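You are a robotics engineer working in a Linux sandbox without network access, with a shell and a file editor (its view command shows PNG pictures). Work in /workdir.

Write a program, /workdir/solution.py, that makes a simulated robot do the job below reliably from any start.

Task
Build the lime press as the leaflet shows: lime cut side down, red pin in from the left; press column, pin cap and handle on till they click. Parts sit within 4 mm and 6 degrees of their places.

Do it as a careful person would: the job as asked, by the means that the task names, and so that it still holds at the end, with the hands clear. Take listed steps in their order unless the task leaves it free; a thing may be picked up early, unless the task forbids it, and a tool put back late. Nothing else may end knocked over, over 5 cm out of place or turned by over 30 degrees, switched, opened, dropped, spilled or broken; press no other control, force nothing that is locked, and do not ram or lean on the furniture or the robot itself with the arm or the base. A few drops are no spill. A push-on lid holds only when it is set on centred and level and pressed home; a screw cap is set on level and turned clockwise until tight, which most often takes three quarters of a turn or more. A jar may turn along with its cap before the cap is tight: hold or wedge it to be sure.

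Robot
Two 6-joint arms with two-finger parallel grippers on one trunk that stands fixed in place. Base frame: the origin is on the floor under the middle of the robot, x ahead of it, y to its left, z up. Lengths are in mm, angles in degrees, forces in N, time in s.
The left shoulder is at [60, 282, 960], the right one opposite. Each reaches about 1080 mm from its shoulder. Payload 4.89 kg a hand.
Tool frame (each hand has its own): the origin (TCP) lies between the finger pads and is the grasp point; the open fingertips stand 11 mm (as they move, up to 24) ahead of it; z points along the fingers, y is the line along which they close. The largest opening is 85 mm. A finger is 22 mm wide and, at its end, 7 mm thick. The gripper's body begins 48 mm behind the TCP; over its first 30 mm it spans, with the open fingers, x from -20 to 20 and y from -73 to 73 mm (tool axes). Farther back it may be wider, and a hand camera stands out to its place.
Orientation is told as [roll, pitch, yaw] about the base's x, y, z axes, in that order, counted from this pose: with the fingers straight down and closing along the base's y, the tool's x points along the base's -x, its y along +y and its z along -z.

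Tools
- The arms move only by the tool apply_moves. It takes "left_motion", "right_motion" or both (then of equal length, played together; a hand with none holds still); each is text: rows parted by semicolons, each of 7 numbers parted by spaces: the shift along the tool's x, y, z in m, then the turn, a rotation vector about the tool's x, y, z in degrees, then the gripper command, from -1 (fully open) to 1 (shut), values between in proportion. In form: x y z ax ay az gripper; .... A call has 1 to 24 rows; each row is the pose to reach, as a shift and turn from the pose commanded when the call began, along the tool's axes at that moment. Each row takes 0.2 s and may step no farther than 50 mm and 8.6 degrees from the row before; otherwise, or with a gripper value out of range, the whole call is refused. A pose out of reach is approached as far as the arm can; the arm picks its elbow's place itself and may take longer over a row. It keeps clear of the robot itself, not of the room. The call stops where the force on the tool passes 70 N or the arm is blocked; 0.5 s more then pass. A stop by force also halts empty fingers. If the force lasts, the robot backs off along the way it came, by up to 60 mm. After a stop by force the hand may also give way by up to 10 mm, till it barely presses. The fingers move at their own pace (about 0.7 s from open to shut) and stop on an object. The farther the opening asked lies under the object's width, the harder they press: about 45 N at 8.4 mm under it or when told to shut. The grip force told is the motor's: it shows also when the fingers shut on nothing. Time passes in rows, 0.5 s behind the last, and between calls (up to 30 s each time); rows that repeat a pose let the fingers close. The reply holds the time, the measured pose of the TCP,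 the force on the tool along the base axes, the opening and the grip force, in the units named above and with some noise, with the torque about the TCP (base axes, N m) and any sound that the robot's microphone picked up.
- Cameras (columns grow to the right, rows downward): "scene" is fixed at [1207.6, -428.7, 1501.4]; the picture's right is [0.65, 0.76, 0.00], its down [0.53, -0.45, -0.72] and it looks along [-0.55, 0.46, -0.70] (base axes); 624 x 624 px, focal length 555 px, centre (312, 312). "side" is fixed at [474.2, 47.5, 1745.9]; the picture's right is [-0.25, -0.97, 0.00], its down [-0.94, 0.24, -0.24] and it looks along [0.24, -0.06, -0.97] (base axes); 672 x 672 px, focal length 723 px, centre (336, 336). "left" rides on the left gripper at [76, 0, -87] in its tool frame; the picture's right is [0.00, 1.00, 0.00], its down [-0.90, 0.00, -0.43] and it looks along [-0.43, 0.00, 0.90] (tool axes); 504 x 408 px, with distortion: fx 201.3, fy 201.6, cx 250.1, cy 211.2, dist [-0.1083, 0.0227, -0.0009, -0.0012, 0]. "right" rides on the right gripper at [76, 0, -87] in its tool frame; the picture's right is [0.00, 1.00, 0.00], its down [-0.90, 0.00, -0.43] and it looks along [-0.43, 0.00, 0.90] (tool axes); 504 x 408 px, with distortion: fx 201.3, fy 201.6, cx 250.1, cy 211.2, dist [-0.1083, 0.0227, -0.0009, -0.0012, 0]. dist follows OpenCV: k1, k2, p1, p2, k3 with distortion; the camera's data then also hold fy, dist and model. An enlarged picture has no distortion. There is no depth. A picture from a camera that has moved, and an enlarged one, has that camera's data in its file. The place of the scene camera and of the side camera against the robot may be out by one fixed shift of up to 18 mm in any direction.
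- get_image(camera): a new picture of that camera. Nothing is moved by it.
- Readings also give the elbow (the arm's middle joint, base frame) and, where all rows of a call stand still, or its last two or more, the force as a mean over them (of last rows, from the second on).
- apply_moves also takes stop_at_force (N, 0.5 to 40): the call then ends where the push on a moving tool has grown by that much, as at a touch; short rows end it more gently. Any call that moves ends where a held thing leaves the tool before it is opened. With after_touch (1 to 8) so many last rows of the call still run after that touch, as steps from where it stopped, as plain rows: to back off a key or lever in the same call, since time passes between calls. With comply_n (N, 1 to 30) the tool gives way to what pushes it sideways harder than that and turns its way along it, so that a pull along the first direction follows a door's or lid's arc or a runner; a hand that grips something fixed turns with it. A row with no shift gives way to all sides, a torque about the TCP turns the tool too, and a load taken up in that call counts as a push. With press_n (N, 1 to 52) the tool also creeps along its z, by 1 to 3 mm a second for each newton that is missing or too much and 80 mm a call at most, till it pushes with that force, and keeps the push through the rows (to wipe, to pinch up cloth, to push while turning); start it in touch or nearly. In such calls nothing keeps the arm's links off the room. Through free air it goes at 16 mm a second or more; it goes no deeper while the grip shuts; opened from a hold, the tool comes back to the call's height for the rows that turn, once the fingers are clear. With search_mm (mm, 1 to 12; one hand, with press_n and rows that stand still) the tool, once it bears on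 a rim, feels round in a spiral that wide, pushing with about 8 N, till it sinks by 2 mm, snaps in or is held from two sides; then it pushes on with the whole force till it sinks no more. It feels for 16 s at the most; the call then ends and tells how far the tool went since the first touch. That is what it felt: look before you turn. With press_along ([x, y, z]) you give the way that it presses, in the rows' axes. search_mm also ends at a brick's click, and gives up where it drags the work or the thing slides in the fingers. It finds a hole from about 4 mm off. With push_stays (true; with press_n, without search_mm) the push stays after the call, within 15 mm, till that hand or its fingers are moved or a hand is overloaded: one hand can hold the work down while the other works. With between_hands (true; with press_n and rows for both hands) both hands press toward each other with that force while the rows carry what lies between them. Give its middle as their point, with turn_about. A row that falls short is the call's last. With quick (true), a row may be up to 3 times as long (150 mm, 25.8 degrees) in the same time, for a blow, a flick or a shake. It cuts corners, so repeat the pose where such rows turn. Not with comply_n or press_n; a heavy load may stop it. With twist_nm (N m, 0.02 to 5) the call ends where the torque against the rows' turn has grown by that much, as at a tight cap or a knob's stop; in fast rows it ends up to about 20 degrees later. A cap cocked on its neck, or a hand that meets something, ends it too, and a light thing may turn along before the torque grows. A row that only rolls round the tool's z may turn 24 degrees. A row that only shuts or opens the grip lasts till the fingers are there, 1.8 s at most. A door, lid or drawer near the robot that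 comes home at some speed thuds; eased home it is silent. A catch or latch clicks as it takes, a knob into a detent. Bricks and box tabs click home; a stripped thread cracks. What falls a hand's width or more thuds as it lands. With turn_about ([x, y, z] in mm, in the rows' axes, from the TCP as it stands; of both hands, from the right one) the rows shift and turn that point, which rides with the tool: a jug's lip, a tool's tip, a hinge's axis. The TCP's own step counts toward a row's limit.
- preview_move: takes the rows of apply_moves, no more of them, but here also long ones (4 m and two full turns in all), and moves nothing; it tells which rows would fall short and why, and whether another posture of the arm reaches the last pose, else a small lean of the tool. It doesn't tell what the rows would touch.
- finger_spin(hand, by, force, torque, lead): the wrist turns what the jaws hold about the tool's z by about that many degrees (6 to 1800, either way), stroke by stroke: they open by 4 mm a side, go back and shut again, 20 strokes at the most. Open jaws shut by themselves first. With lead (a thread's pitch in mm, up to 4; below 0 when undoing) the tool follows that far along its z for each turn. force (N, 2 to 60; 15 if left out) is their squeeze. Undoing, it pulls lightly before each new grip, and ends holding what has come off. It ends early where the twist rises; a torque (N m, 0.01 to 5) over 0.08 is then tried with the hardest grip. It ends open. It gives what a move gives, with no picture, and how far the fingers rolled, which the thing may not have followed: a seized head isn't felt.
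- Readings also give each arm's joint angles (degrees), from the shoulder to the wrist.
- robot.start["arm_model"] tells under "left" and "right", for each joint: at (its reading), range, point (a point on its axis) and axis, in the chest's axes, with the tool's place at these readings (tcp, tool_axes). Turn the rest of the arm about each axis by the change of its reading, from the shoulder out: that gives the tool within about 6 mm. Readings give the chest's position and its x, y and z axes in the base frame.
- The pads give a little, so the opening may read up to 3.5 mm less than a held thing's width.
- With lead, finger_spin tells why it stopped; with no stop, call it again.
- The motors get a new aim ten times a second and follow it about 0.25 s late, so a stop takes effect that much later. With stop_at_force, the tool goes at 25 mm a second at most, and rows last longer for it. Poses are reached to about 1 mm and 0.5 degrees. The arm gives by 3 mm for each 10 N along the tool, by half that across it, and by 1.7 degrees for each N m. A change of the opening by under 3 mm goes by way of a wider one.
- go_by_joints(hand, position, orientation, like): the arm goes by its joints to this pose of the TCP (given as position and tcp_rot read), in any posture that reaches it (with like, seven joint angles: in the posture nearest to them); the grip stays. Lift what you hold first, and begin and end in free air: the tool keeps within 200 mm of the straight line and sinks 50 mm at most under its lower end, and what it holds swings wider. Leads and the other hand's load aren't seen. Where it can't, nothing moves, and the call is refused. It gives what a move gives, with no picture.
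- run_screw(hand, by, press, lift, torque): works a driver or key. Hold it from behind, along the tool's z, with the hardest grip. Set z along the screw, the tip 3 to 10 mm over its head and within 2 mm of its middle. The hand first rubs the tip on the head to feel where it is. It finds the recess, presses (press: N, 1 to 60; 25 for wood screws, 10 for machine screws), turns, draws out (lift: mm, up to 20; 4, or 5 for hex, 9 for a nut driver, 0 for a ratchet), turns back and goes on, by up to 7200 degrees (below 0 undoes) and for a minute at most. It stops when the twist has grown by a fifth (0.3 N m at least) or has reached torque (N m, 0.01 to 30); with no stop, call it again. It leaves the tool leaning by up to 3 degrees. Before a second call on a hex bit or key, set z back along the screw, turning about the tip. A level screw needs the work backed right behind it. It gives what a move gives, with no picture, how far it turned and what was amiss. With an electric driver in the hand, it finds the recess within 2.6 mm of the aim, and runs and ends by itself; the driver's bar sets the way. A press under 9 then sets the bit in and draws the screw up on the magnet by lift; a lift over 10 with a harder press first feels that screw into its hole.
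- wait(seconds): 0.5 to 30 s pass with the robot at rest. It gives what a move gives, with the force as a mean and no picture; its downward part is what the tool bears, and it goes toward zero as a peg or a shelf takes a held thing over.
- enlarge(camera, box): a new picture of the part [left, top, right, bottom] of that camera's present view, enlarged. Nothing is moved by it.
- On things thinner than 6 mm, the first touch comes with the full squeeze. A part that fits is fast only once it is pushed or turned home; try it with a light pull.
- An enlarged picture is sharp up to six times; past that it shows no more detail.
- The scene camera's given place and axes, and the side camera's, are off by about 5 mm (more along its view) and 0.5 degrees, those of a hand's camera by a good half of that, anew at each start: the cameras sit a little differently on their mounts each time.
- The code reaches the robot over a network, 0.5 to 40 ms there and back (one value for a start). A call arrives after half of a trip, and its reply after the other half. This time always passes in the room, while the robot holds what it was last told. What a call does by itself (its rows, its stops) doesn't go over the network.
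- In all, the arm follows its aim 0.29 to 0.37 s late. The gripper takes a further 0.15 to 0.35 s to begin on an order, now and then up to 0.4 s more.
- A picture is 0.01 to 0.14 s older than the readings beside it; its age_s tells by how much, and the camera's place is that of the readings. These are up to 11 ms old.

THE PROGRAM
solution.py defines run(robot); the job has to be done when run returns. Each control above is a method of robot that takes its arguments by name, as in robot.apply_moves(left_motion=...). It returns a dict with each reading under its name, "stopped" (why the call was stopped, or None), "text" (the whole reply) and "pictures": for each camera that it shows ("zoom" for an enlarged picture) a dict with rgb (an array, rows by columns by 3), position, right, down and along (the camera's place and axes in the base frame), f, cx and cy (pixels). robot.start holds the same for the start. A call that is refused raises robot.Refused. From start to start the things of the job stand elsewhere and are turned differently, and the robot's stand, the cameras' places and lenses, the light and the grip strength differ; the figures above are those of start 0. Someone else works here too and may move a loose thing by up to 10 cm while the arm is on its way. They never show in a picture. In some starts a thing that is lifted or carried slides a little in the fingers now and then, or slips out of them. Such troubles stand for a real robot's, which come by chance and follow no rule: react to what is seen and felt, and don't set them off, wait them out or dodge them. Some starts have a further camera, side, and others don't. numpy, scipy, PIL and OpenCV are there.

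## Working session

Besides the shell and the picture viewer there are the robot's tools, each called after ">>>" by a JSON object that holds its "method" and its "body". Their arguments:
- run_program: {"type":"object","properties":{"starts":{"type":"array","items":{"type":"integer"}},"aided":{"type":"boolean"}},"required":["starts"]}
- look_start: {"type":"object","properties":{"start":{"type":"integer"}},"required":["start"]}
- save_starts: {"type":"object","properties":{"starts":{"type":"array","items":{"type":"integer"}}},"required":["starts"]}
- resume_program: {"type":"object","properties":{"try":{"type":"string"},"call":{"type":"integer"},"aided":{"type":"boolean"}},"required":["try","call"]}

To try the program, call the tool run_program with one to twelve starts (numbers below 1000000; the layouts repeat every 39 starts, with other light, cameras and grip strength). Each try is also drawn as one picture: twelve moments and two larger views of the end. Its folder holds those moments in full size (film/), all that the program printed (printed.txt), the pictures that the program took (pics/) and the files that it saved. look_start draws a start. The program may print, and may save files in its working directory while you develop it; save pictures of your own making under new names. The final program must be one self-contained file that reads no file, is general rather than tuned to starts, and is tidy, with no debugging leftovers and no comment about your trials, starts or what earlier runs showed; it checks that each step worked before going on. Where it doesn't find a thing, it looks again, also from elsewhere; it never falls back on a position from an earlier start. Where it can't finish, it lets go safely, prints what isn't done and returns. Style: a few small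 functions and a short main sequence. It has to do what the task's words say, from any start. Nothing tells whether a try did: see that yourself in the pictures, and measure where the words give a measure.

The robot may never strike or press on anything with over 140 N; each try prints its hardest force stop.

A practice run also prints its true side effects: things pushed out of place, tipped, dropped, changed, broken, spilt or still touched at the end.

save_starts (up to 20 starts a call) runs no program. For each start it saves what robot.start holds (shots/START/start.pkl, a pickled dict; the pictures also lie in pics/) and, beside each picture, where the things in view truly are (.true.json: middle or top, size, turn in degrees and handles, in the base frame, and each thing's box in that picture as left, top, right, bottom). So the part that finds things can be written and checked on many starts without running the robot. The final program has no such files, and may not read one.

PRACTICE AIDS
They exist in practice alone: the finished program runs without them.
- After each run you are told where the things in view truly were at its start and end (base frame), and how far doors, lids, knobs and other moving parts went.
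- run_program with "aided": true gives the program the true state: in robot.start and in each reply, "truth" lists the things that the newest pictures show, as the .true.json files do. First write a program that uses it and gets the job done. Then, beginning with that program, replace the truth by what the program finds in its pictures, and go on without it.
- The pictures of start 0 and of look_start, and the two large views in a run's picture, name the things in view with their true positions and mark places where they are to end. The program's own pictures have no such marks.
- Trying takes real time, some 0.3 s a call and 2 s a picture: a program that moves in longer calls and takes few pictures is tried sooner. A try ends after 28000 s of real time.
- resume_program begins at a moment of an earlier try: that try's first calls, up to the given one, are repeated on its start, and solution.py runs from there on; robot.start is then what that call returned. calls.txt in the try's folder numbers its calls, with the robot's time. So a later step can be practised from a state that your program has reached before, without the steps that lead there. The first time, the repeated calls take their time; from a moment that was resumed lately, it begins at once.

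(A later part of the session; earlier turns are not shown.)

```bash
cd /workdir && wc -l src/*.py && cat mk.py && cat src/a_geom.py src/b_shape.py src/c_fit.py
```

```text
   82 src/a_geom.py
  102 src/b_shape.py
  188 src/c_fit.py
  125 src/d_parts.py
  216 src/e_arm.py
  194 src/f_find.py
  117 src/g_cell.py
  208 src/h_plan.py
  212 src/i_look.py
  309 src/j_steps.py
 1753 total
import sys,glob,re
src=''.join(open(f).read() for f in sorted(glob.glob('src/*.py')))
if 'final' in sys.argv: src=''.join(l for l in src.splitlines(True) if not re.match(r'\s*(LOG|SAY|TRUTH)\(',l))
else: src+=open('x_log.py').read()+''.join(open(a).read() for a in sys.argv[1:])
open('solution.py','w').write(src)
"""Builds the lime press: finds the parts with the hand cameras and puts them together in the leaflet's order."""
import contextlib
import functools
import itertools
import re
from typing import NamedTuple

import cv2
import numpy as np
from scipy.ndimage import gaussian_filter, maximum_filter1d
from scipy.spatial import KDTree
from scipy.spatial.transform import Rotation

X, Y, Z = np.eye(3)
inv = np.linalg.inv
norm = np.linalg.norm


class Trouble(Exception):
    """A step did not work."""


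class Lost(Exception):
    """A part is not to be found, so the job cannot be finished."""


# ---------------------------------------------------------------- poses (4 x 4, mm)

def unit(v):
    return np.asarray(v, float) / norm(v)


def frame(axes=np.eye(3), origin=(0, 0, 0)):
    pose = np.eye(4)
    pose[:3, :3], pose[:3, 3] = axes, origin
    return pose


def shift(*v):
    return frame(origin=np.ravel(v))


def turn(axis, degrees):
    return frame(Rotation.from_rotvec(np.multiply(axis, degrees), degrees=True).as_matrix())


def nudge(step):
    """The pose for three shifts (mm) and a rotation vector (degrees)."""
    return shift(step[:3]) @ turn(step[3:], 1)


def difference(a, b):
    """The step, in a's axes, for which a @ nudge(step) is b."""
    rel = inv(a) @ b
    return np.r_[rel[:3, 3], Rotation.from_matrix(rel[:3, :3]).as_rotvec(degrees=True)]


def distance(a, b):
    return norm(a[:3, 3] - b[:3, 3])


def apply(pose, points):
    points = np.asarray(points)
    return (points.reshape(-1, 3) @ pose[:3, :3].T + pose[:3, 3]).reshape(points.shape)


def angle(a, b):
    return np.degrees(np.arctan2(norm(np.cross(a, b)), np.dot(a, b)))


def heading(v):
    return np.degrees(np.arctan2(v[1], v[0]))


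def raised(pose, height):
    return shift(0, 0, height) @ pose


def withdrawn(tool, height):
    """The tool's pose, raised as steeply as it can be in the plane of its pads."""
    return shift(height * unit(Z - tool[:3, 1] * tool[2, 1])) @ tool


# ---------------------------------------------------------------- shapes

def circle(sides=36):
    a = np.linspace(0, 2 * np.pi, sides, endpoint=False)
    return np.c_[np.cos(a), np.sin(a)]


SQUARE = np.array([(1., -1), (1, 1), (-1, 1), (-1, -1)])
ALONG_X, ALONG_Y = turn(Y, 90), turn(X, -90)


def rounded(half_x, half_y, radius):
    arcs = [np.radians(np.linspace(-90, 0, 7) + 90 * i) for i in range(4)]
    return np.vstack([corner * (half_x - radius, half_y - radius) + radius * np.c_[np.cos(a), np.sin(a)]
                      for corner, a in zip(SQUARE, arcs)])


def loft(outline, profile, place=np.eye(4)):
    """A surface as a grid of points: the outline at each (scale, height) of the profile."""
    return np.array([apply(place, np.c_[outline * s, np.full(len(outline), h)]) for s, h in profile])


def prism(outline, low, high, place=np.eye(4)):
    middle = np.mean(outline, 0)
    return loft(outline - middle, [(0, low), (1, low), (1, high), (0, high)], place @ shift(*middle, 0))


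def box(x, y, z):
    return prism(SQUARE * (np.ptp(x) / 2, np.ptp(y) / 2), *z, shift(np.mean(x), np.mean(y), 0))


def lathe(profile, place=np.eye(4)):
    return loft(circle(), profile, place)


def dome(radius, height, start=0):
    return [(radius * np.cos(a), height * np.sin(a)) for a in np.radians(np.arange(start, 91, 10))]


def scatter(triangle, spacing):
    a, b, c = triangle
    u, v = (g.reshape(-1, 1) for g in np.meshgrid(*[np.arange(0, 1, spacing / norm(p - a)) for p in (b, c)]))
    return (a + u * (b - a) + v * (c - a))[(u + v).ravel() <= 1]


class Shape:
    """Triangles, points along their edges with the normals of the faces to both sides, and a cloud of points."""

    def __init__(self, *grids, spacing=2.0):
        self.grids, triangles, edges = grids, [], []
        for g in grids:
            beside = np.roll(g, -1, 1)
            normal = np.cross(beside[1:] - g[:-1], g[1:] - beside[:-1])
            normal /= norm(normal, axis=2, keepdims=True) + 1e-9
            triangles += [np.stack([g[:-1], beside[:-1], g[1:]], 2), np.stack([beside[:-1], beside[1:], g[1:]], 2)]
            rims = np.concatenate([-normal[:1], normal, -normal[-1:]])
            edges += [np.stack([g, beside, rims[:-1], rims[1:]], 2),
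                      np.stack([g[:-1], g[1:], np.roll(normal, 1, 1), normal], 2)]
        triangles = np.concatenate([t.reshape(-1, 3, 3) for t in triangles])
        area = norm(np.cross(triangles[:, 1] - triangles[:, 0], triangles[:, 2] - triangles[:, 0]), axis=1)
        self.triangles = triangles[area > 1e-4]
        start, end, left, right = np.concatenate([e.reshape(-1, 4, 3) for e in edges]).transpose(1, 0, 2)
        length = norm(end - start, axis=1)
        count = np.where((length > 1e-3) & ((left * right).sum(1) < 0.99999), np.ceil(length / spacing), 0).astype(int)
        edge = np.repeat(np.arange(len(count)), count)
        along = np.concatenate([(np.arange(n) + 0.5) / n for n in count if n])
        self.points = start[edge] + along[:, None] * (end - start)[edge]
        self.tangents = (end - start)[edge] / length[edge, None]
        self.left, self.right = left[edge], right[edge]
        self.sharp = (self.left * self.right).sum(1) < 0.8
        self.middle, self.size = (self.points.min(0) + self.points.max(0)) / 2, np.ptp(self.points, axis=0).max()
        large = self.triangles[area[area > 1e-4] > (3 * spacing) ** 2]
        cloud = np.vstack([self.points] + [scatter(t, 1.5 * spacing) for t in large])
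        self.cloud = cloud[np.unique(cloud // (1.5 * spacing), axis=0, return_index=True)[1]]

    def edges(self, eye, screens, most):
        """At most so many points, with tangents, on the creases and outlines that are visible from the eye."""
        rays = eye - self.points
        a, b = (rays * self.left).sum(1) > 0, (rays * self.right).sum(1) > 0
        drawn = np.flatnonzero((a != b) | (self.sharp & a))
        drawn = drawn[::len(drawn) // most + 1]
        drawn = drawn[~hidden(self.points[drawn], eye, np.concatenate([self.triangles, screens]))]
        return self.points[drawn], self.tangents[drawn]


def hidden(points, eye, triangles):
    """Which points lie behind one of the triangles, as seen from the eye."""
    corners, rays = (triangles - eye).astype(np.float32), (points - eye).astype(np.float32)
    ahead = unit(rays.sum(0) + 1e-6)
    for across in (unit(np.cross(ahead, (0.6, 0.8, 0))), unit(np.cross(ahead, (-0.8, 0.6, 0)))):
        slopes = (rays @ across) / np.maximum(rays @ ahead, 1)
        for wall in (across - slopes.max(initial=0) * ahead, slopes.min(initial=0) * ahead - across):
            corners = corners[((corners @ wall.astype(np.float32)) < 0).any(1)]
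    u, v = corners[:, [1, 2, 0]], corners[:, [2, 0, 1]]
    sides = u[..., [1, 2, 0]] * v[..., [2, 0, 1]] - u[..., [2, 0, 1]] * v[..., [1, 2, 0]]
    volume = (corners[:, 0] * sides[:, 0]).sum(1)
    sides = sides[abs(volume) > 1e-3] / volume[abs(volume) > 1e-3, None, None]
    a, b, c = (rays @ sides[:, i].T for i in range(3))
    nearness = np.where((a >= 0) & (b >= 0) & (c >= 0), a + b + c, 0).max(1, initial=0)
    return nearness > 1 + 0.8 / norm(rays, axis=1)


# ---------------------------------------------------------------- pictures and edge fitting

class View:
    """An undistorted picture; its camera's given pose is corrected by mounts[camera]."""

    def __init__(self, camera, picture, mounts, screens=np.zeros((0, 3, 3))):
        self.camera, self.mounts, self.screens, self.rgb = camera, mounts, screens, picture["rgb"]
        axes = Rotation.from_matrix(np.c_[picture["right"], picture["down"], picture["along"]])
        self.given = frame(axes.as_matrix(), picture["position"])
        self.f, self.centre = picture["f"], np.array([picture["cx"], picture["cy"]]) - 0.5
        self.fields, self.edges, self.corrected = {}, {}, {}
        self.tone, self.level = (cv2.GaussianBlur(self.rgb.astype(np.float32), (0, 0), blur) for blur in (1, 4))

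    @property
    def pose(self):
        mount = tuple(self.mounts[self.camera])
        if mount not in self.corrected:
            self.corrected[mount] = self.given @ nudge(mount)
        return self.corrected[mount]

    def project(self, points):
        local = apply(inv(self.pose), points)
        return self.f * local[..., :2] / np.maximum(local[..., 2:], 1) + self.centre

    def covers(self, pixels, margin=2):
        return ((pixels >= margin) & (pixels < np.array(self.rgb.shape[1::-1]) - 1 - margin)).all(-1)

    def outline(self, shape, pose, most=1200):
        """The shape's visible edge points (own frame), their pixels and the edges' normals in the picture."""
        back, key = inv(pose), (shape, most)
        if key not in self.edges or (abs(back @ self.edges[key][0] - np.eye(4)) > (0.03, 0.03, 0.03, 2)).any():
            self.edges[key] = pose, shape.edges(apply(back, self.pose[:3, 3]), apply(back, self.screens), most)
        points, tangents = self.edges[key][1]
        pixels = self.project(apply(pose, points))
        along = self.project(apply(pose, points + tangents)) - pixels
        length = norm(along, axis=1)
        keep = self.covers(pixels) & (length > 0.25 * self.scale(pose))
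        return points[keep], pixels[keep], (along[:, ::-1] * (1, -1))[keep] / length[keep, None]

    def scale(self, pose):
        """Pixels per mm at that place."""
        return self.f / max(apply(inv(self.pose), pose[:3, 3])[2], 50)

    def edge_field(self, blur):
        """Thin edges as vectors of twice their direction, smeared over so many pixels."""
        if blur not in self.fields:
            dx, dy = (cv2.Sobel(self.tone, -1, *d) / (4 * self.level + 100) for d in ((1, 0), (0, 1)))
            double = np.dstack([(dx * dx - dy * dy).sum(2), (2 * dx * dy).sum(2)])
            power = norm(double, axis=2)
            half = np.arctan2(double[..., 1], double[..., 0]) / 2
            grid, across = np.dstack(np.indices(power.shape)[::-1]), np.dstack([np.cos(half), np.sin(half)])
            crest = (power >= sample(power, grid + across)) & (power >= sample(power, grid - across))
            thin = double * (crest / (power + EDGE_CONTRAST ** 2))[..., None]
            self.fields[blur] = cv2.GaussianBlur(thin, (0, 0), blur) * blur * 2.5
        return self.fields[blur]

    def coloured(self, colour):
        """Where the picture shows that colour, judged against the wood of the table."""
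        if colour not in self.fields:
            logs = np.log(self.tone + 4)
            chroma = logs[..., 1:] - logs[..., :1] - WOOD
            wood = norm(chroma, axis=2) < 0.17
            chroma -= np.median(chroma[wood], 0) if wood.sum() > 5000 else 0
            light = logs[..., 0] - np.median(logs[wood, 0] if wood.sum() > 5000 else logs[..., 0])
            self.fields[colour] = COLOURS[colour](chroma[..., 0], chroma[..., 1], light).astype(np.float32)
        return self.fields[colour]

    def nearest_edges(self, pixels, normals, reach):
        """How far along each normal the likeliest edge lies (px), and how sure that edge is (0 to 1)."""
        steps = np.arange(-np.ceil(reach) - 2, np.ceil(reach) + 3)
        line = pixels[:, None] + steps[:, None] * normals[:, None]
        aside = 1.5 * (normals[:, ::-1] * (1, -1))[:, None]
        tone = sum(sample(self.tone, line + k * aside) for k in (-1, 0, 1)) / 3
        slope = norm((tone[:, 2:] - tone[:, :-2]) / (sample(self.level, pixels[:, None]) + 25), axis=2)
        before, here, after = slope[:, :-2], slope[:, 1:-1], slope[:, 2:]
        sure = np.where((here > before) & (here >= after), here ** 2 / (here ** 2 + EDGE_CONTRAST ** 2), 0)
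        where = steps[2:-2] + 0.5 * (before - after) / np.minimum(before - 2 * here + after, -1e-6)
        best = np.arange(len(pixels)), (sure * np.exp(-(steps[2:-2] / reach) ** 2)).argmax(1)
        return np.where(sure[best] > 0, where[best], 0), sure[best]


def sample(image, pixels):
    grid = pixels.astype(np.float32)
    return cv2.remap(image, grid[..., 0], grid[..., 1], cv2.INTER_LINEAR, borderMode=cv2.BORDER_REPLICATE)


def motion_terms(levers, pulls):
    """How a measure with these gradients changes as its points shift (per mm) and turn (per degree)."""
    return np.c_[pulls, np.radians(np.cross(levers, pulls))]


def edge_equations(view, shape, pose, reach):
    """Per edge point: its miss (mm), its weight, and the miss's slopes by the pose and by the camera's mount."""
    points, pixels, normals = view.outline(shape, pose)
    if not len(points):
        return np.zeros(0), np.zeros(0), np.zeros((0, 6)), np.zeros((0, 6))
    scale, to_camera = view.scale(pose), inv(view.pose) @ pose
    reach = max(reach * scale, 2.0)
    miss, sure = view.nearest_edges(pixels, normals, reach)
    local = apply(to_camera, points)
    pulls = np.c_[normals, -(normals * local[:, :2]).sum(1) / local[:, 2]] * view.f / local[:, 2:] / scale
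    weight = sure / (1 + (miss / (0.4 * reach)) ** 2)
    return miss / scale, weight, motion_terms(points, pulls @ to_camera[:3, :3]), -motion_terms(local, pulls)


def fit_together(shapes, guesses, spreads, views, reaches, cameras=()):
    """The poses that lay the shapes' edges on those in their views; the cameras' mounts are adjusted too.

    A spread tells how far (mm, degrees, own axes) the guess may be off.
    """
    poses, mounts = list(guesses), views[0][0].mounts
    prior = 1 / np.maximum(np.concatenate([*spreads, *[MOUNT_SPREAD] * len(cameras)]), 1e-3) ** 2
    for reach in reaches:
        off = np.concatenate([-difference(*pair) for pair in zip(poses, guesses)] + [mounts[c] for c in cameras])
        lhs, rhs = np.diag(prior), -prior * off
        for i, shape in enumerate(shapes):
            for view in views[i]:
                miss, weight, by_pose, by_mount = edge_equations(view, shape, poses[i], reach)
                slopes = np.hstack([by_pose * (i == k) for k in range(len(shapes))]
                                   + [by_mount * (view.camera == c) for c in cameras])
                weighted = slopes.T * weight / EDGE_NOISE ** 2
                lhs, rhs = lhs + weighted @ slopes, rhs + weighted @ miss
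        steps = np.linalg.solve(lhs, rhs).reshape(-1, 6)
        poses = [pose @ nudge(step) for pose, step in zip(poses, steps)]
        for camera, step in zip(cameras, steps[len(shapes):]):
            mounts[camera] += step
    return poses


def fit(shape, guess, views, spread, reaches=(4, 3, 2, 1.5, 1, 0.7, 0.7)):
    return fit_together([shape], [guess], [spread], [views], reaches)[0]


def edge_scores(shape, pose, views, shifts, grain):
    """For each shift (n x 3, base frame) of the pose, roughly how well the views show the shape's edges there."""
    total, count = np.zeros(len(shifts)), 20
    for view in views:
        points, _, normals = view.outline(shape, pose, 200)
        if len(points):
            points, (nx, ny) = apply(pose, points), normals.T
            field = view.edge_field(max(1, round(0.7 * grain * view.scale(pose))))
            found = sample(field, view.project(points + shifts[:, None]))
            total += np.minimum(found[..., 0] * (nx * nx - ny * ny) + found[..., 1] * 2 * nx * ny, 1).sum(1)
            count += len(points)
    return total / count


def search(shape, guesses, views, shifts, grain, spread):
    """The best fit near any of the guessed poses under any of the shifts, which lie grain mm apart."""
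    scores = np.array([edge_scores(shape, guess, views, shifts, grain) for guess in guesses])
    likeliest = np.argsort(-scores.max(1))[:3]
    fits = [fit(shape, shift(shifts[scores[i].argmax()]) @ guesses[i], views, spread) for i in likeliest]
    return max(fits, key=lambda pose: agreement(shape, pose, views))


def lattice(u, v, reach, grain):
    """Shifts that cover a disc in the plane of u and v."""
    steps = np.arange(-(reach // grain), reach // grain + 1) * grain
    return np.array([a * u + b * v for a in steps for b in steps if np.hypot(a, b) <= reach])


def edge_support(shape, pose, views, reach=1.0):
    """For each of the shape's visible edge points, how well the views show it where the pose puts it (0 to 1)."""
    return np.concatenate([edge_equations(view, shape, pose, reach)[1] for view in views])


def agreement(shape, pose, views, reach=1.0):
    weights = edge_support(shape, pose, views, reach)
    return weights.sum() / max(len(weights), 20)


MOUNT_SPREAD = np.array([2.5, 2.5, 5.0, 0.3, 0.3, 0.3])
EDGE_NOISE = 2.5
EDGE_CONTRAST = 0.12

WOOD = np.array([-0.3, -0.74])
COLOURS = {  # by the logarithms of green over red, of blue over red and of red, each less the wood's
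    "wood": lambda g, b, r: (abs(g) < 0.08) & (abs(b) < 0.2),
    "paper": lambda g, b, r: (g > 0.2) | (b > 0.45),
    "beige": lambda g, b, r: (abs(g - 0.145) < 0.075) & (abs(b - 0.31) < 0.14),
    "grey": lambda g, b, r: (abs(g - 0.27) < 0.14) & (b > 0.47) & (r > -1),
    "black": lambda g, b, r: (abs(g - 0.25) < 0.2) & (b > 0.35) & (r < -0.7),
    "green": lambda g, b, r: (g > 0.42) | (abs(g - 0.29) < 0.05) & (abs(b - 0.38) < 0.1) & (r > -0.3),  # or lime flesh
    "yellow": lambda g, b, r: (abs(g) < 0.25) & (b < -0.55),
    "red": lambda g, b, r: 0.4 * b - g > 0.28,
    "brown": lambda g, b, r: abs(0.4 * b - g - 0.2) < 0.12,
}
```

```bash
cd /workdir && cat src/d_parts.py src/e_arm.py
```

```text
# ---------------------------------------------------------------- the parts
# Each part's axes are those of the built press: x from the handle to the column, y to the left, z up.

CHEEK = [(-14.9, -118), (-14.9, -139.6), (-9.9, -144.6), (9.9, -144.6), (14.9, -139.6), (14.9, -118)]
BAR = [(-99.4, 6.3), (-99.4, -6.7), (-7.3, -6.7), (-9.6, 2.8), (-20.7, 2.8), (-20.7, 6.3)]
TRAY = [loft(rounded(130, 100, 12), [(1, 0), (1, 15)]), loft(rounded(124, 94, 7), [(1, 15), (1, 5), (0, 5)])]
SHAPES = {
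    "leaflet": Shape(prism([(-96, 0), (0, -265), (96, 0)], -210, 210, ALONG_Y), spacing=8),
    "left tray": Shape(*TRAY, lathe([(29.8, 5), (29.8, 27.5), (26.5, 27.5), (26.5, 5)], shift(68, 42, 0)),
                       loft(SQUARE, [(19, 5), (19, 17), (16, 17), (16, 5)], shift(68, -42, 0)), spacing=4),
    "right tray": Shape(*TRAY, spacing=4),
    "base": Shape(prism(rounded(84.6, 54.6, 13.7), 0.6, 17),
                  loft(SQUARE, [(15.65, 17), (15.65, 14.5)], shift(54.8, 0, 0)),
                  lathe([(26, 17), (26, 14.5)], shift(-20, 0, 0)), spacing=3),
    "column": Shape(box((-14.9, 14.9), (-14.9, 14.9), (0.2, 118)), box((-18.7, 18.7), (-18.7, 18.7), (69.6, 74.9)),
                    prism(CHEEK, 6.5, 14.9, ALONG_Y), prism(CHEEK, -14.9, -6.5, ALONG_Y),
                    box((9.7, 14.9), (-6.5, 6.5), (118, 128.4)), box((-14.9, -9.7), (-6.5, 6.5), (118, 128.4)),
                    lathe([(4.4, -14.9), (4.4, 14.9)], shift(0, 0, 133) @ ALONG_Y)),
    "beaker": Shape(lathe([(0, 0.3), (24.8, 0.3), (24.4, 51.7), (22.3, 51.7), (22.3, 2.7), (0, 2.7)])),
    "bracket": Shape(loft(SQUARE, [(15.45, 0), (19.3, 0), (19.3, 33.3), (15.45, 33.3), (15.45, 0)]),
                     lathe([(26.2, 0), (31.8, 0), (31.8, 11.1), (26.2, 11.1), (26.2, 0)], shift(-75, 0, 0)),
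                     box((-45, -19.3), (-8.7, 8.7), (0, 11.6))),
    "funnel": Shape(lathe([(0, 0), (6, 0), (25.6, 11.7), (25.6, 21.7), (29.45, 21.7), (29.45, 31.6), (26.65, 31.6),
                           (26.65, 24.2), (22, 24.2), (22, 11.5), (3, 1)])),
    "strainer": Shape(lathe([(0, 5.7), (21.85, 5.7), (21.85, 1.2), (22.85, 0.2), (25.4, 0.2), (25.4, 15.9),
                             (22.85, 15.9), (21.85, 14.9), (21.85, 10.4), (0, 10.4)])),
    "lime": Shape(lathe([(0, 0)] + dome(21.1, 24.4))),
    "lever": Shape(lathe([(4.3, -5.8), (10, -5.8), (10, 5.8), (4.3, 5.8), (4.3, -5.8)], ALONG_Y),
                   prism(BAR, -5.8, 5.8, ALONG_Y), lathe(dome(21, 5.1, -90), shift(-75.4, 0, -12.6)),
                   lathe([(0, -123.3), (3.5, -123.3), (5, -121.8), (5, -99.4)], ALONG_X)),
    "pin": Shape(lathe([(0, -41.5), (2.2, -41.5), (4, -39.7), (4, 0), (10.9, 0), (10.9, 13.1), (0, 13.1)], ALONG_Y)),
    "cap": Shape(lathe([(0, -15.9), (9.9, -15.9), (10.9, -14.9), (10.9, 0), (5.3, 0), (4, -2), (4, -9), (0, -9)],
                       ALONG_Y)),
    "handle": Shape(lathe([(0, -69), (9.9, -69), (11.85, -67.1), (11.85, -1.9), (9.9, 0), (6.4, 0), (5, -2), (5, -20),
                           (0, -20)], ALONG_X)),
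}
TELLTALES = {  # edges that tell one end from the other (holes or a bore), and how well a true one shows at the least
    "strainer": (Shape(*SHAPES["strainer"].grids, *[lathe([(r, 10.5), (r, 10.7)]) for r in range(5, 18, 3)]), 0.1),
    "beaker": (SHAPES["beaker"], 0.1),
    "cap": (SHAPES["cap"], 0.2),
    "handle": (SHAPES["handle"], 0.3),
}


class Grip(NamedTuple):
    tip: tuple  # where the fingertips go, in the part's axes
    width: float
    yaws: tuple
    leans: range = range(-40, 41, 10)


class Joint(NamedTuple):
    parent: str
    place: tuple  # in the parent's axes
    way: np.ndarray  # that the part goes in
    stroke: float  # from how far off it has to come straight
    force: float = 8  # the hardest push
    fall: float = 0  # how far over its place the fingers have to leave it


GRIPS = {
    "column": Grip((0, 0, 88), 30, (0, 90, 180, 270)),
    "beaker": Grip((0, 0, 25), 49, (0,)),
    "bracket": Grip((0, 0, 13.5), 39, (0, 90, 180, 270), range(-60, 61, 10)),
    "funnel": Grip((0, 0, 23), 59, (0,), range(-70, 71, 10)),
    "strainer": Grip((0, 0, 8.5), 51, (0,)),
    "lime": Grip((0, 0, 2), 42, (0,)),
    "lever": Grip((-32, 0, -5), 12, (0, 180)),
    "pin": Grip((0, 16.9, -9.4), 22, (-90,), range(28, 29)),
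    "cap": Grip((0, -17.7, -9.4), 22, (90,), range(28, 29)),
    "handle": Grip((-35, 0, -6), 24, (0, 180)),
}
PINCHES = {  # lines across which a part can be taken however it lies: their direction, the width, and their middles
    "column": [(across, 30, [(0, 0, 20), (0, 0, 50), (0, 0, 92), (0, 0, 128)]) for across in (X, Y)],
    "beaker": [(Y, 49, [(0, 0, 14), (0, 0, 26), (0, 0, 44)]), (Y, 5, [(0, 22, 47)]), (Z, 52, [(0, 15, 26)])],
    "bracket": [(X, 39, [(0, 0, 25), (0, 19, 12), (0, -19, 12)]), (Y, 39, [(0, 0, 10), (0, 0, 23), (15, 0, 16)]),
                (Y, 64, [(-75, 0, 0), (-75, 0, 11)]), (Z, 33, [(0, 15, 16.6), (0, -15, 16.6), (15, 0, 16.6)]),
                (Z, 11, [(-75, 28, 5.5), (-75, -28, 5.5), (-103, 0, 5.5)]), (X, 8, [(-103, 0, 3), (-103, 0, 8)])],
    "funnel": [(Y, 59, [(0, 0, 20), (0, 0, 29)]), (Y, 51, [(0, 0, 8)]), (Y, 5, [(0, 26.8, 32)])],
    "strainer": [(Y, 51, [(0, 0, 0), (0, 0, 8), (0, 0, 16)]), (Y, 6, [(0, 22.2, -2), (0, 22.2, 18)]),
                 (Z, 16, [(0, 20, 8)])],
    "lime": [(Y, 42, [(0, 0, 2), (0, 0, 7)]), (Z, 24, [(0, 0, 12)])],
    "lever": [(Y, 12, [(-32, 0, 0), (-32, 0, -8), (0, 0, 0)]), (Z, 13, [(-38, 0, 0)]), (Y, 10, [(-113, 0, 0)]),
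              (Z, 10, [(-113, 0, 0)]), (Y, 42, [(-75.4, 0, -12)])],
    "pin": [(X, 22, [(0, 6.5, 0)]), (X, 8, [(0, -15, 0), (0, -30, 0)])],
    "cap": [(X, 22, [(0, -16, 0), (0, -8, 0), (0, 0, 0)]), (Y, 16, [(0, -8, 0)])],
    "handle": [(Y, 24, [(-12, 0, 0), (-35, 0, 0), (-58, 0, 0)]), (X, 69, [(-34.5, 0, 0)])],
}
PUSHES = {  # from where the fingertips push on a part that is in
    "column": Grip((0, 0, 156), 14, (0, 90, 180, 270)),
    "pin": Grip((0, 44, -10.3), 0, (-90,), range(28, 29)),
}
WRENCHES = {  # turn the base this way or that: one open finger in its socket, the other beside its flank
    sense: Grip((24, 34.4 * sense, 7.5), 85, (42 * sense, 42 * sense + 180), range(1)) for sense in (1, -1)}
HOOK = Grip((-12, 0, 13), 0, (0,), range(20, 41, 10))  # draws it: shut fingers in its round hollow, from that middle
SOFT_GAPS = {"lime": 37.5}
JOINTS = {  # in the leaflet's order
    "column": Joint("base", (55, 0, 6), -Z, 14, force=26),
    "beaker": Joint("base", (-20, 0, 12.5), -Z, 8),
    "bracket": Joint("column", (0, 0, 75.3), -Z, 73),
    "funnel": Joint("bracket", (-75, 0, -9.5), -Z, 16),
    "strainer": Joint("funnel", (0, 0, 24.5), -Z, 10),
    "lime": Joint("strainer", (0, 0, 10.4), -Z, 10, force=4, fall=3.5),
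    "lever": Joint("column", (0, 0, 133), -Z, 25),
    "pin": Joint("column", (0, 15, 133), -Y, 45),
    "cap": Joint("column", (0, -15, 133), Y, 15, force=26),
    "handle": Joint("lever", (-100, 0, 0), X, 27, force=20),
}
IN_TRAYS = ("lever", "pin", "cap", "handle")
CLICKING = ("column", "cap", "handle")
ROUND_ABOUT = {"beaker": Z, "funnel": Z, "strainer": Z, "lime": Z, "pin": Y, "cap": Y, "handle": X}


@functools.cache
def twins(name):
    """The turns that leave the part as it is."""
    if name in ROUND_ABOUT:
        return [turn(ROUND_ABOUT[name], a) for a in range(0, 360, 15)]
    return [np.eye(4), turn(Z, 180)] if name == "column" else [np.eye(4)]


def leeway(name, mm, degrees):
    """A spread of so many mm and degrees, but for the turn that a round part does not show."""
    return np.r_[np.ones(3) * mm, degrees * (1 - ROUND_ABOUT.get(name, np.zeros(3)))]


# ---------------------------------------------------------------- arms and hands

SIDES = {"left": 1, "right": -1}
DOWN = turn(Y, 180)
CAMERA = frame(np.c_[Y, (-0.9026, 0, -0.4304), (-0.4304, 0, 0.9026)], (76, 0, -87))
LONGEST_STRETCH = 806


def shoulder(side):
    return np.array([60, 420 * SIDES[side], 960])


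def wrist_axes(side, position, z):
    """The wrist's middle, the way that the arm's first joints point, and the axis that the wrist bends round."""
    middle = position - 242 * z
    x, y, _ = middle - shoulder(side)
    swing = np.arctan2(y, x) + SIDES[side] * np.arcsin(134.3 / max(np.hypot(x, y), 135))
    across = np.array([-np.sin(swing), np.cos(swing), 0])
    return middle, across, unit(np.cross(z, across))


def wrist_joints(side, pose):
    """The middles of the wrist's housings, from the hand to the forearm."""
    middle, across, axis = wrist_axes(side, pose[:3, 3], pose[:3, 2])
    return np.array([middle, middle - 100 * axis, middle - 100 * axis + 127 * SIDES[side] * across])


def posture(side, pose):
    """How far the arm is stretched (mm), and how far its wrist is bent and rolled (degrees)."""
    x, z = pose[:3, 0], pose[:3, 2]
    middle, across, axis = wrist_axes(side, pose[:3, 3], z)
    stretch = norm(np.cross(middle - 100 * axis - shoulder(side), across))
    return stretch, 90 - angle(z, across), np.degrees(np.arctan2(np.cross(axis, x) @ z, -axis @ x))


def between(side, a, b, step=48):
    """Poses from a to b, a row's length apart; the wrist rolls the way that its stops allow."""
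    rolls = posture(side, a)[2], posture(side, b)[2]

    def at(share):
        position, z = a[:3, 3] + share * (b - a)[:3, 3], unit(a[:3, 2] + share * (b - a)[:3, 2])
        x = -apply(turn(z, -np.interp(share, (0, 1), rolls)), wrist_axes(side, position, z)[2])
        return frame(np.c_[x, np.cross(z, x), z], position)

    change = difference(a, b)
    count = int(max(norm(change[:3]) / step, norm(change[3:]) / 8.4)) + 1
    while True:
        poses = [at(share) for share in np.linspace(0, 1, count + 1)]
        widest = max(norm(difference(p, q)[3:]) for p, q in zip(poses, poses[1:]))
        if widest < 8.45:
            return poses[1:]
        count = int(count * widest / 8.4) + 1


def fingertip(gap):
    """How far the fingertips stand ahead of the TCP."""
    return np.sqrt(57.15 ** 2 - (gap / 2 - 4.9) ** 2) - 32.5


def hand_boxes(gap):
    """The gripper as boxes (low and high corner) in the tool frame; the first two are the fingertips."""
    g, tip = gap / 2, fingertip(gap)
    finger = [((-11, g, tip - 20), (11, g + 7.5, tip)), ((-11, g, tip - 38), (11, g + 16, tip - 20)),
              ((-19, g + 6, -55), (19, g + 30, tip - 38))]
    pairs = [np.sort(np.multiply(b, (1, s, 1)), 0) for b in finger for s in (1, -1)]
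    return np.array(pairs + [((-20, -max(g + 30, 63), -85), (20, max(g + 30, 63), -48)),
                             ((-42, -45, -290), (42, 45, -78)), ((-64, -30, -120), (-30, 30, -78)),
                             ((30, -25, -125), (100, 25, -72))])


@functools.cache
def hand_shape(gap):
    return Shape(*[box(*corners.T) for corners in hand_boxes(gap)], spacing=8)


def upright(yaw, lean=0):
    """The tool with its fingers down, leaning them away from its camera."""
    return turn(Z, yaw) @ turn(Y, -lean) @ DOWN


class Grasp(NamedTuple):
    pose: np.ndarray  # of the tool, in the part's axes
    width: float
    spare: float = 13  # how much wider the fingers open for it

    @property
    def opening(self):
        return self.width + self.spare


class Link:
    """The robot's last readings, the poses that its hands were last sent to, and whether a catch took or let go."""

    def __init__(self, robot):
        self.robot, self.readings = robot, dict(robot.start)
        self.clicked = self.popped = False
        self.aims = {side: self.pose(side) for side in SIDES}

    def pose(self, side):
        axes = Rotation.from_euler("xyz", self.readings[side + "_tcp_rot"], degrees=True).as_matrix()
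        return frame(axes, self.readings[side + "_position"]) @ DOWN

    def call(self, control, **arguments):
        reply = getattr(self.robot, control)(**arguments)
        self.readings.update(reply)
        for sound in re.findall("snap|pop", " ".join(re.findall("heard:.*", reply["text"]))):
            self.clicked, self.popped = sound == "snap", self.popped or sound == "pop"
        if reply["stopped"]:
            self.aims = {side: self.pose(side) for side in SIDES}
        return reply


class Hand:
    def __init__(self, link, side):
        self.link, self.side = link, side
        self.load = self.hold = self.width = None  # what it carries: its name, pose in the tool frame and width
        self.asked_gap, self.wall = 85, -560

    @property
    def pose(self):
        return self.link.pose(self.side)

    @property
    def aim(self):
        return self.link.aims[self.side]

    @property
    def gap(self):
        return float(self.link.readings[self.side + "_finger_gap"])

    @property
    def grasp(self):
        return Grasp(inv(self.hold), self.width)

    def grips(self, name, width):
        return max(width - 4.5, SOFT_GAPS.get(name, 0) + 1.2) < self.gap < width + 3

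    def reaches(self, pose, spare):
        stretch, bend, roll = posture(self.side, pose)
        return (280 < stretch < LONGEST_STRETCH - spare and -72 < SIDES[self.side] * bend < 52
                and abs(roll) < 170 - spare and wrist_joints(self.side, pose)[2, 1] > self.wall + 110 + spare)

    def within_reach(self, pose, spare=8):
        """The pose, drawn toward an easy place as far as the arm needs."""
        inward = (np.array([450, 200 * SIDES[self.side], 0]) - pose[:3, 3]) * (1, 1, 0)
        for share in np.arange(0, 1, 0.02):
            if self.reaches(shift(share * inward) @ pose, spare):
                return shift(share * inward) @ pose
        raise Trouble(f"the {self.side} arm cannot take up a pose")

    def rows(self, poses):
        steps = [difference(self.aim, pose) / (1000, 1000, 1000, 1, 1, 1) for pose in poses]
        grip = np.clip(1 - self.asked_gap / 42.5, -1, 1)
        return ";".join(" ".join(f"{v:.5f}" for v in (*step, grip)) for step in steps)

    def play(self, poses, **options):
        """Send the poses as rows; tells why the hand did not get to the last one, if it did not."""
        while poses:
            batch, poses = poses[:24], poses[24:]
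            rows = {self.side + "_motion": self.rows(batch)}
            self.link.aims[self.side] = batch[-1]
            stopped = self.link.call("apply_moves", **rows, **options)["stopped"]
            row = re.search(r"row (\d+).*left the tool", stopped or "")
            if self.load and (row or not self.grips(self.load, self.width)):
                raise Trouble(f"the {self.load} has slipped from the {self.side} hand")
            if row:
                rest = batch[min(int(row[1]), len(batch)) - 1:]
                poses = between(self.side, self.aim, rest[0]) + rest[1:] + poses
            elif stopped:
                return stopped
        if "press_n" not in options and distance(self.pose, self.aim) > 7:
            self.link.aims[self.side] = self.pose
            return "out of reach"

    def move(self, *goals, step=48):
        """Go through the poses in free air."""
        legs = [between(self.side, a, b, step) for a, b in zip((self.aim, *goals), goals)]
        if stopped := self.play([pose for leg in legs for pose in leg] + [goals[-1]]):
            raise Trouble(f"the {self.side} hand did not arrive ({stopped})")

    def settle(self, goal, way):
        """Go to the pose, and as exactly as the arm can onto its line along that way."""
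        self.move(goal, step=4)
        for _ in range(4):
            miss = (goal - self.pose)[:3, 3]
            if norm(np.cross(miss, way)) > 0.6:
                self.move(shift(0.6 * miss) @ self.aim)

    def feel(self, goal, force, step=4):
        """Go slowly toward the pose, till something pushes back with that force."""
        self.play(between(self.side, self.aim, goal, step), stop_at_force=force)

    def press(self, way, force, depth=0, **options):
        """Push along the way with that force, for as long as it takes to go so deep."""
        along = (self.aim[:3, :3].T @ way).round(5).tolist()
        self.play([self.aim] * int(np.clip(5 + depth / 3, 5, 24)), press_n=force, press_along=along, **options)
        self.link.aims[self.side] = shift(way * ((self.pose - self.aim)[:3, 3] @ way)) @ self.aim

    def set_gap(self, gap):
        self.asked_gap = gap
        self.play([self.aim] * 2)

    def picture(self, points):
        """An enlarged picture of what lies round the points."""
        local = apply(inv(self.pose @ CAMERA), points)
        flat = local[:, :2] / np.maximum(local[:, 2:], 0.55 * norm(local, axis=1, keepdims=True))
        r2 = (flat ** 2).sum(1, keepdims=True)
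        pixels = flat * (1 - 0.108 * r2 + 0.023 * r2 ** 2) * 201 + (250, 211)
        half = np.array([252, 204]) * np.clip(((np.ptp(pixels, axis=0) + 16) / (504, 408)).max(), 1 / 6, 1)
        middle = np.clip((pixels.min(0) + pixels.max(0)) / 2, half, (504, 408) - half)
        return self.enlarge(np.round([middle - half, middle + half]).astype(int).ravel().tolist())

    def enlarge(self, part):
        return self.link.call("enlarge", camera=self.side, box=part)["pictures"]["zoom"]
```

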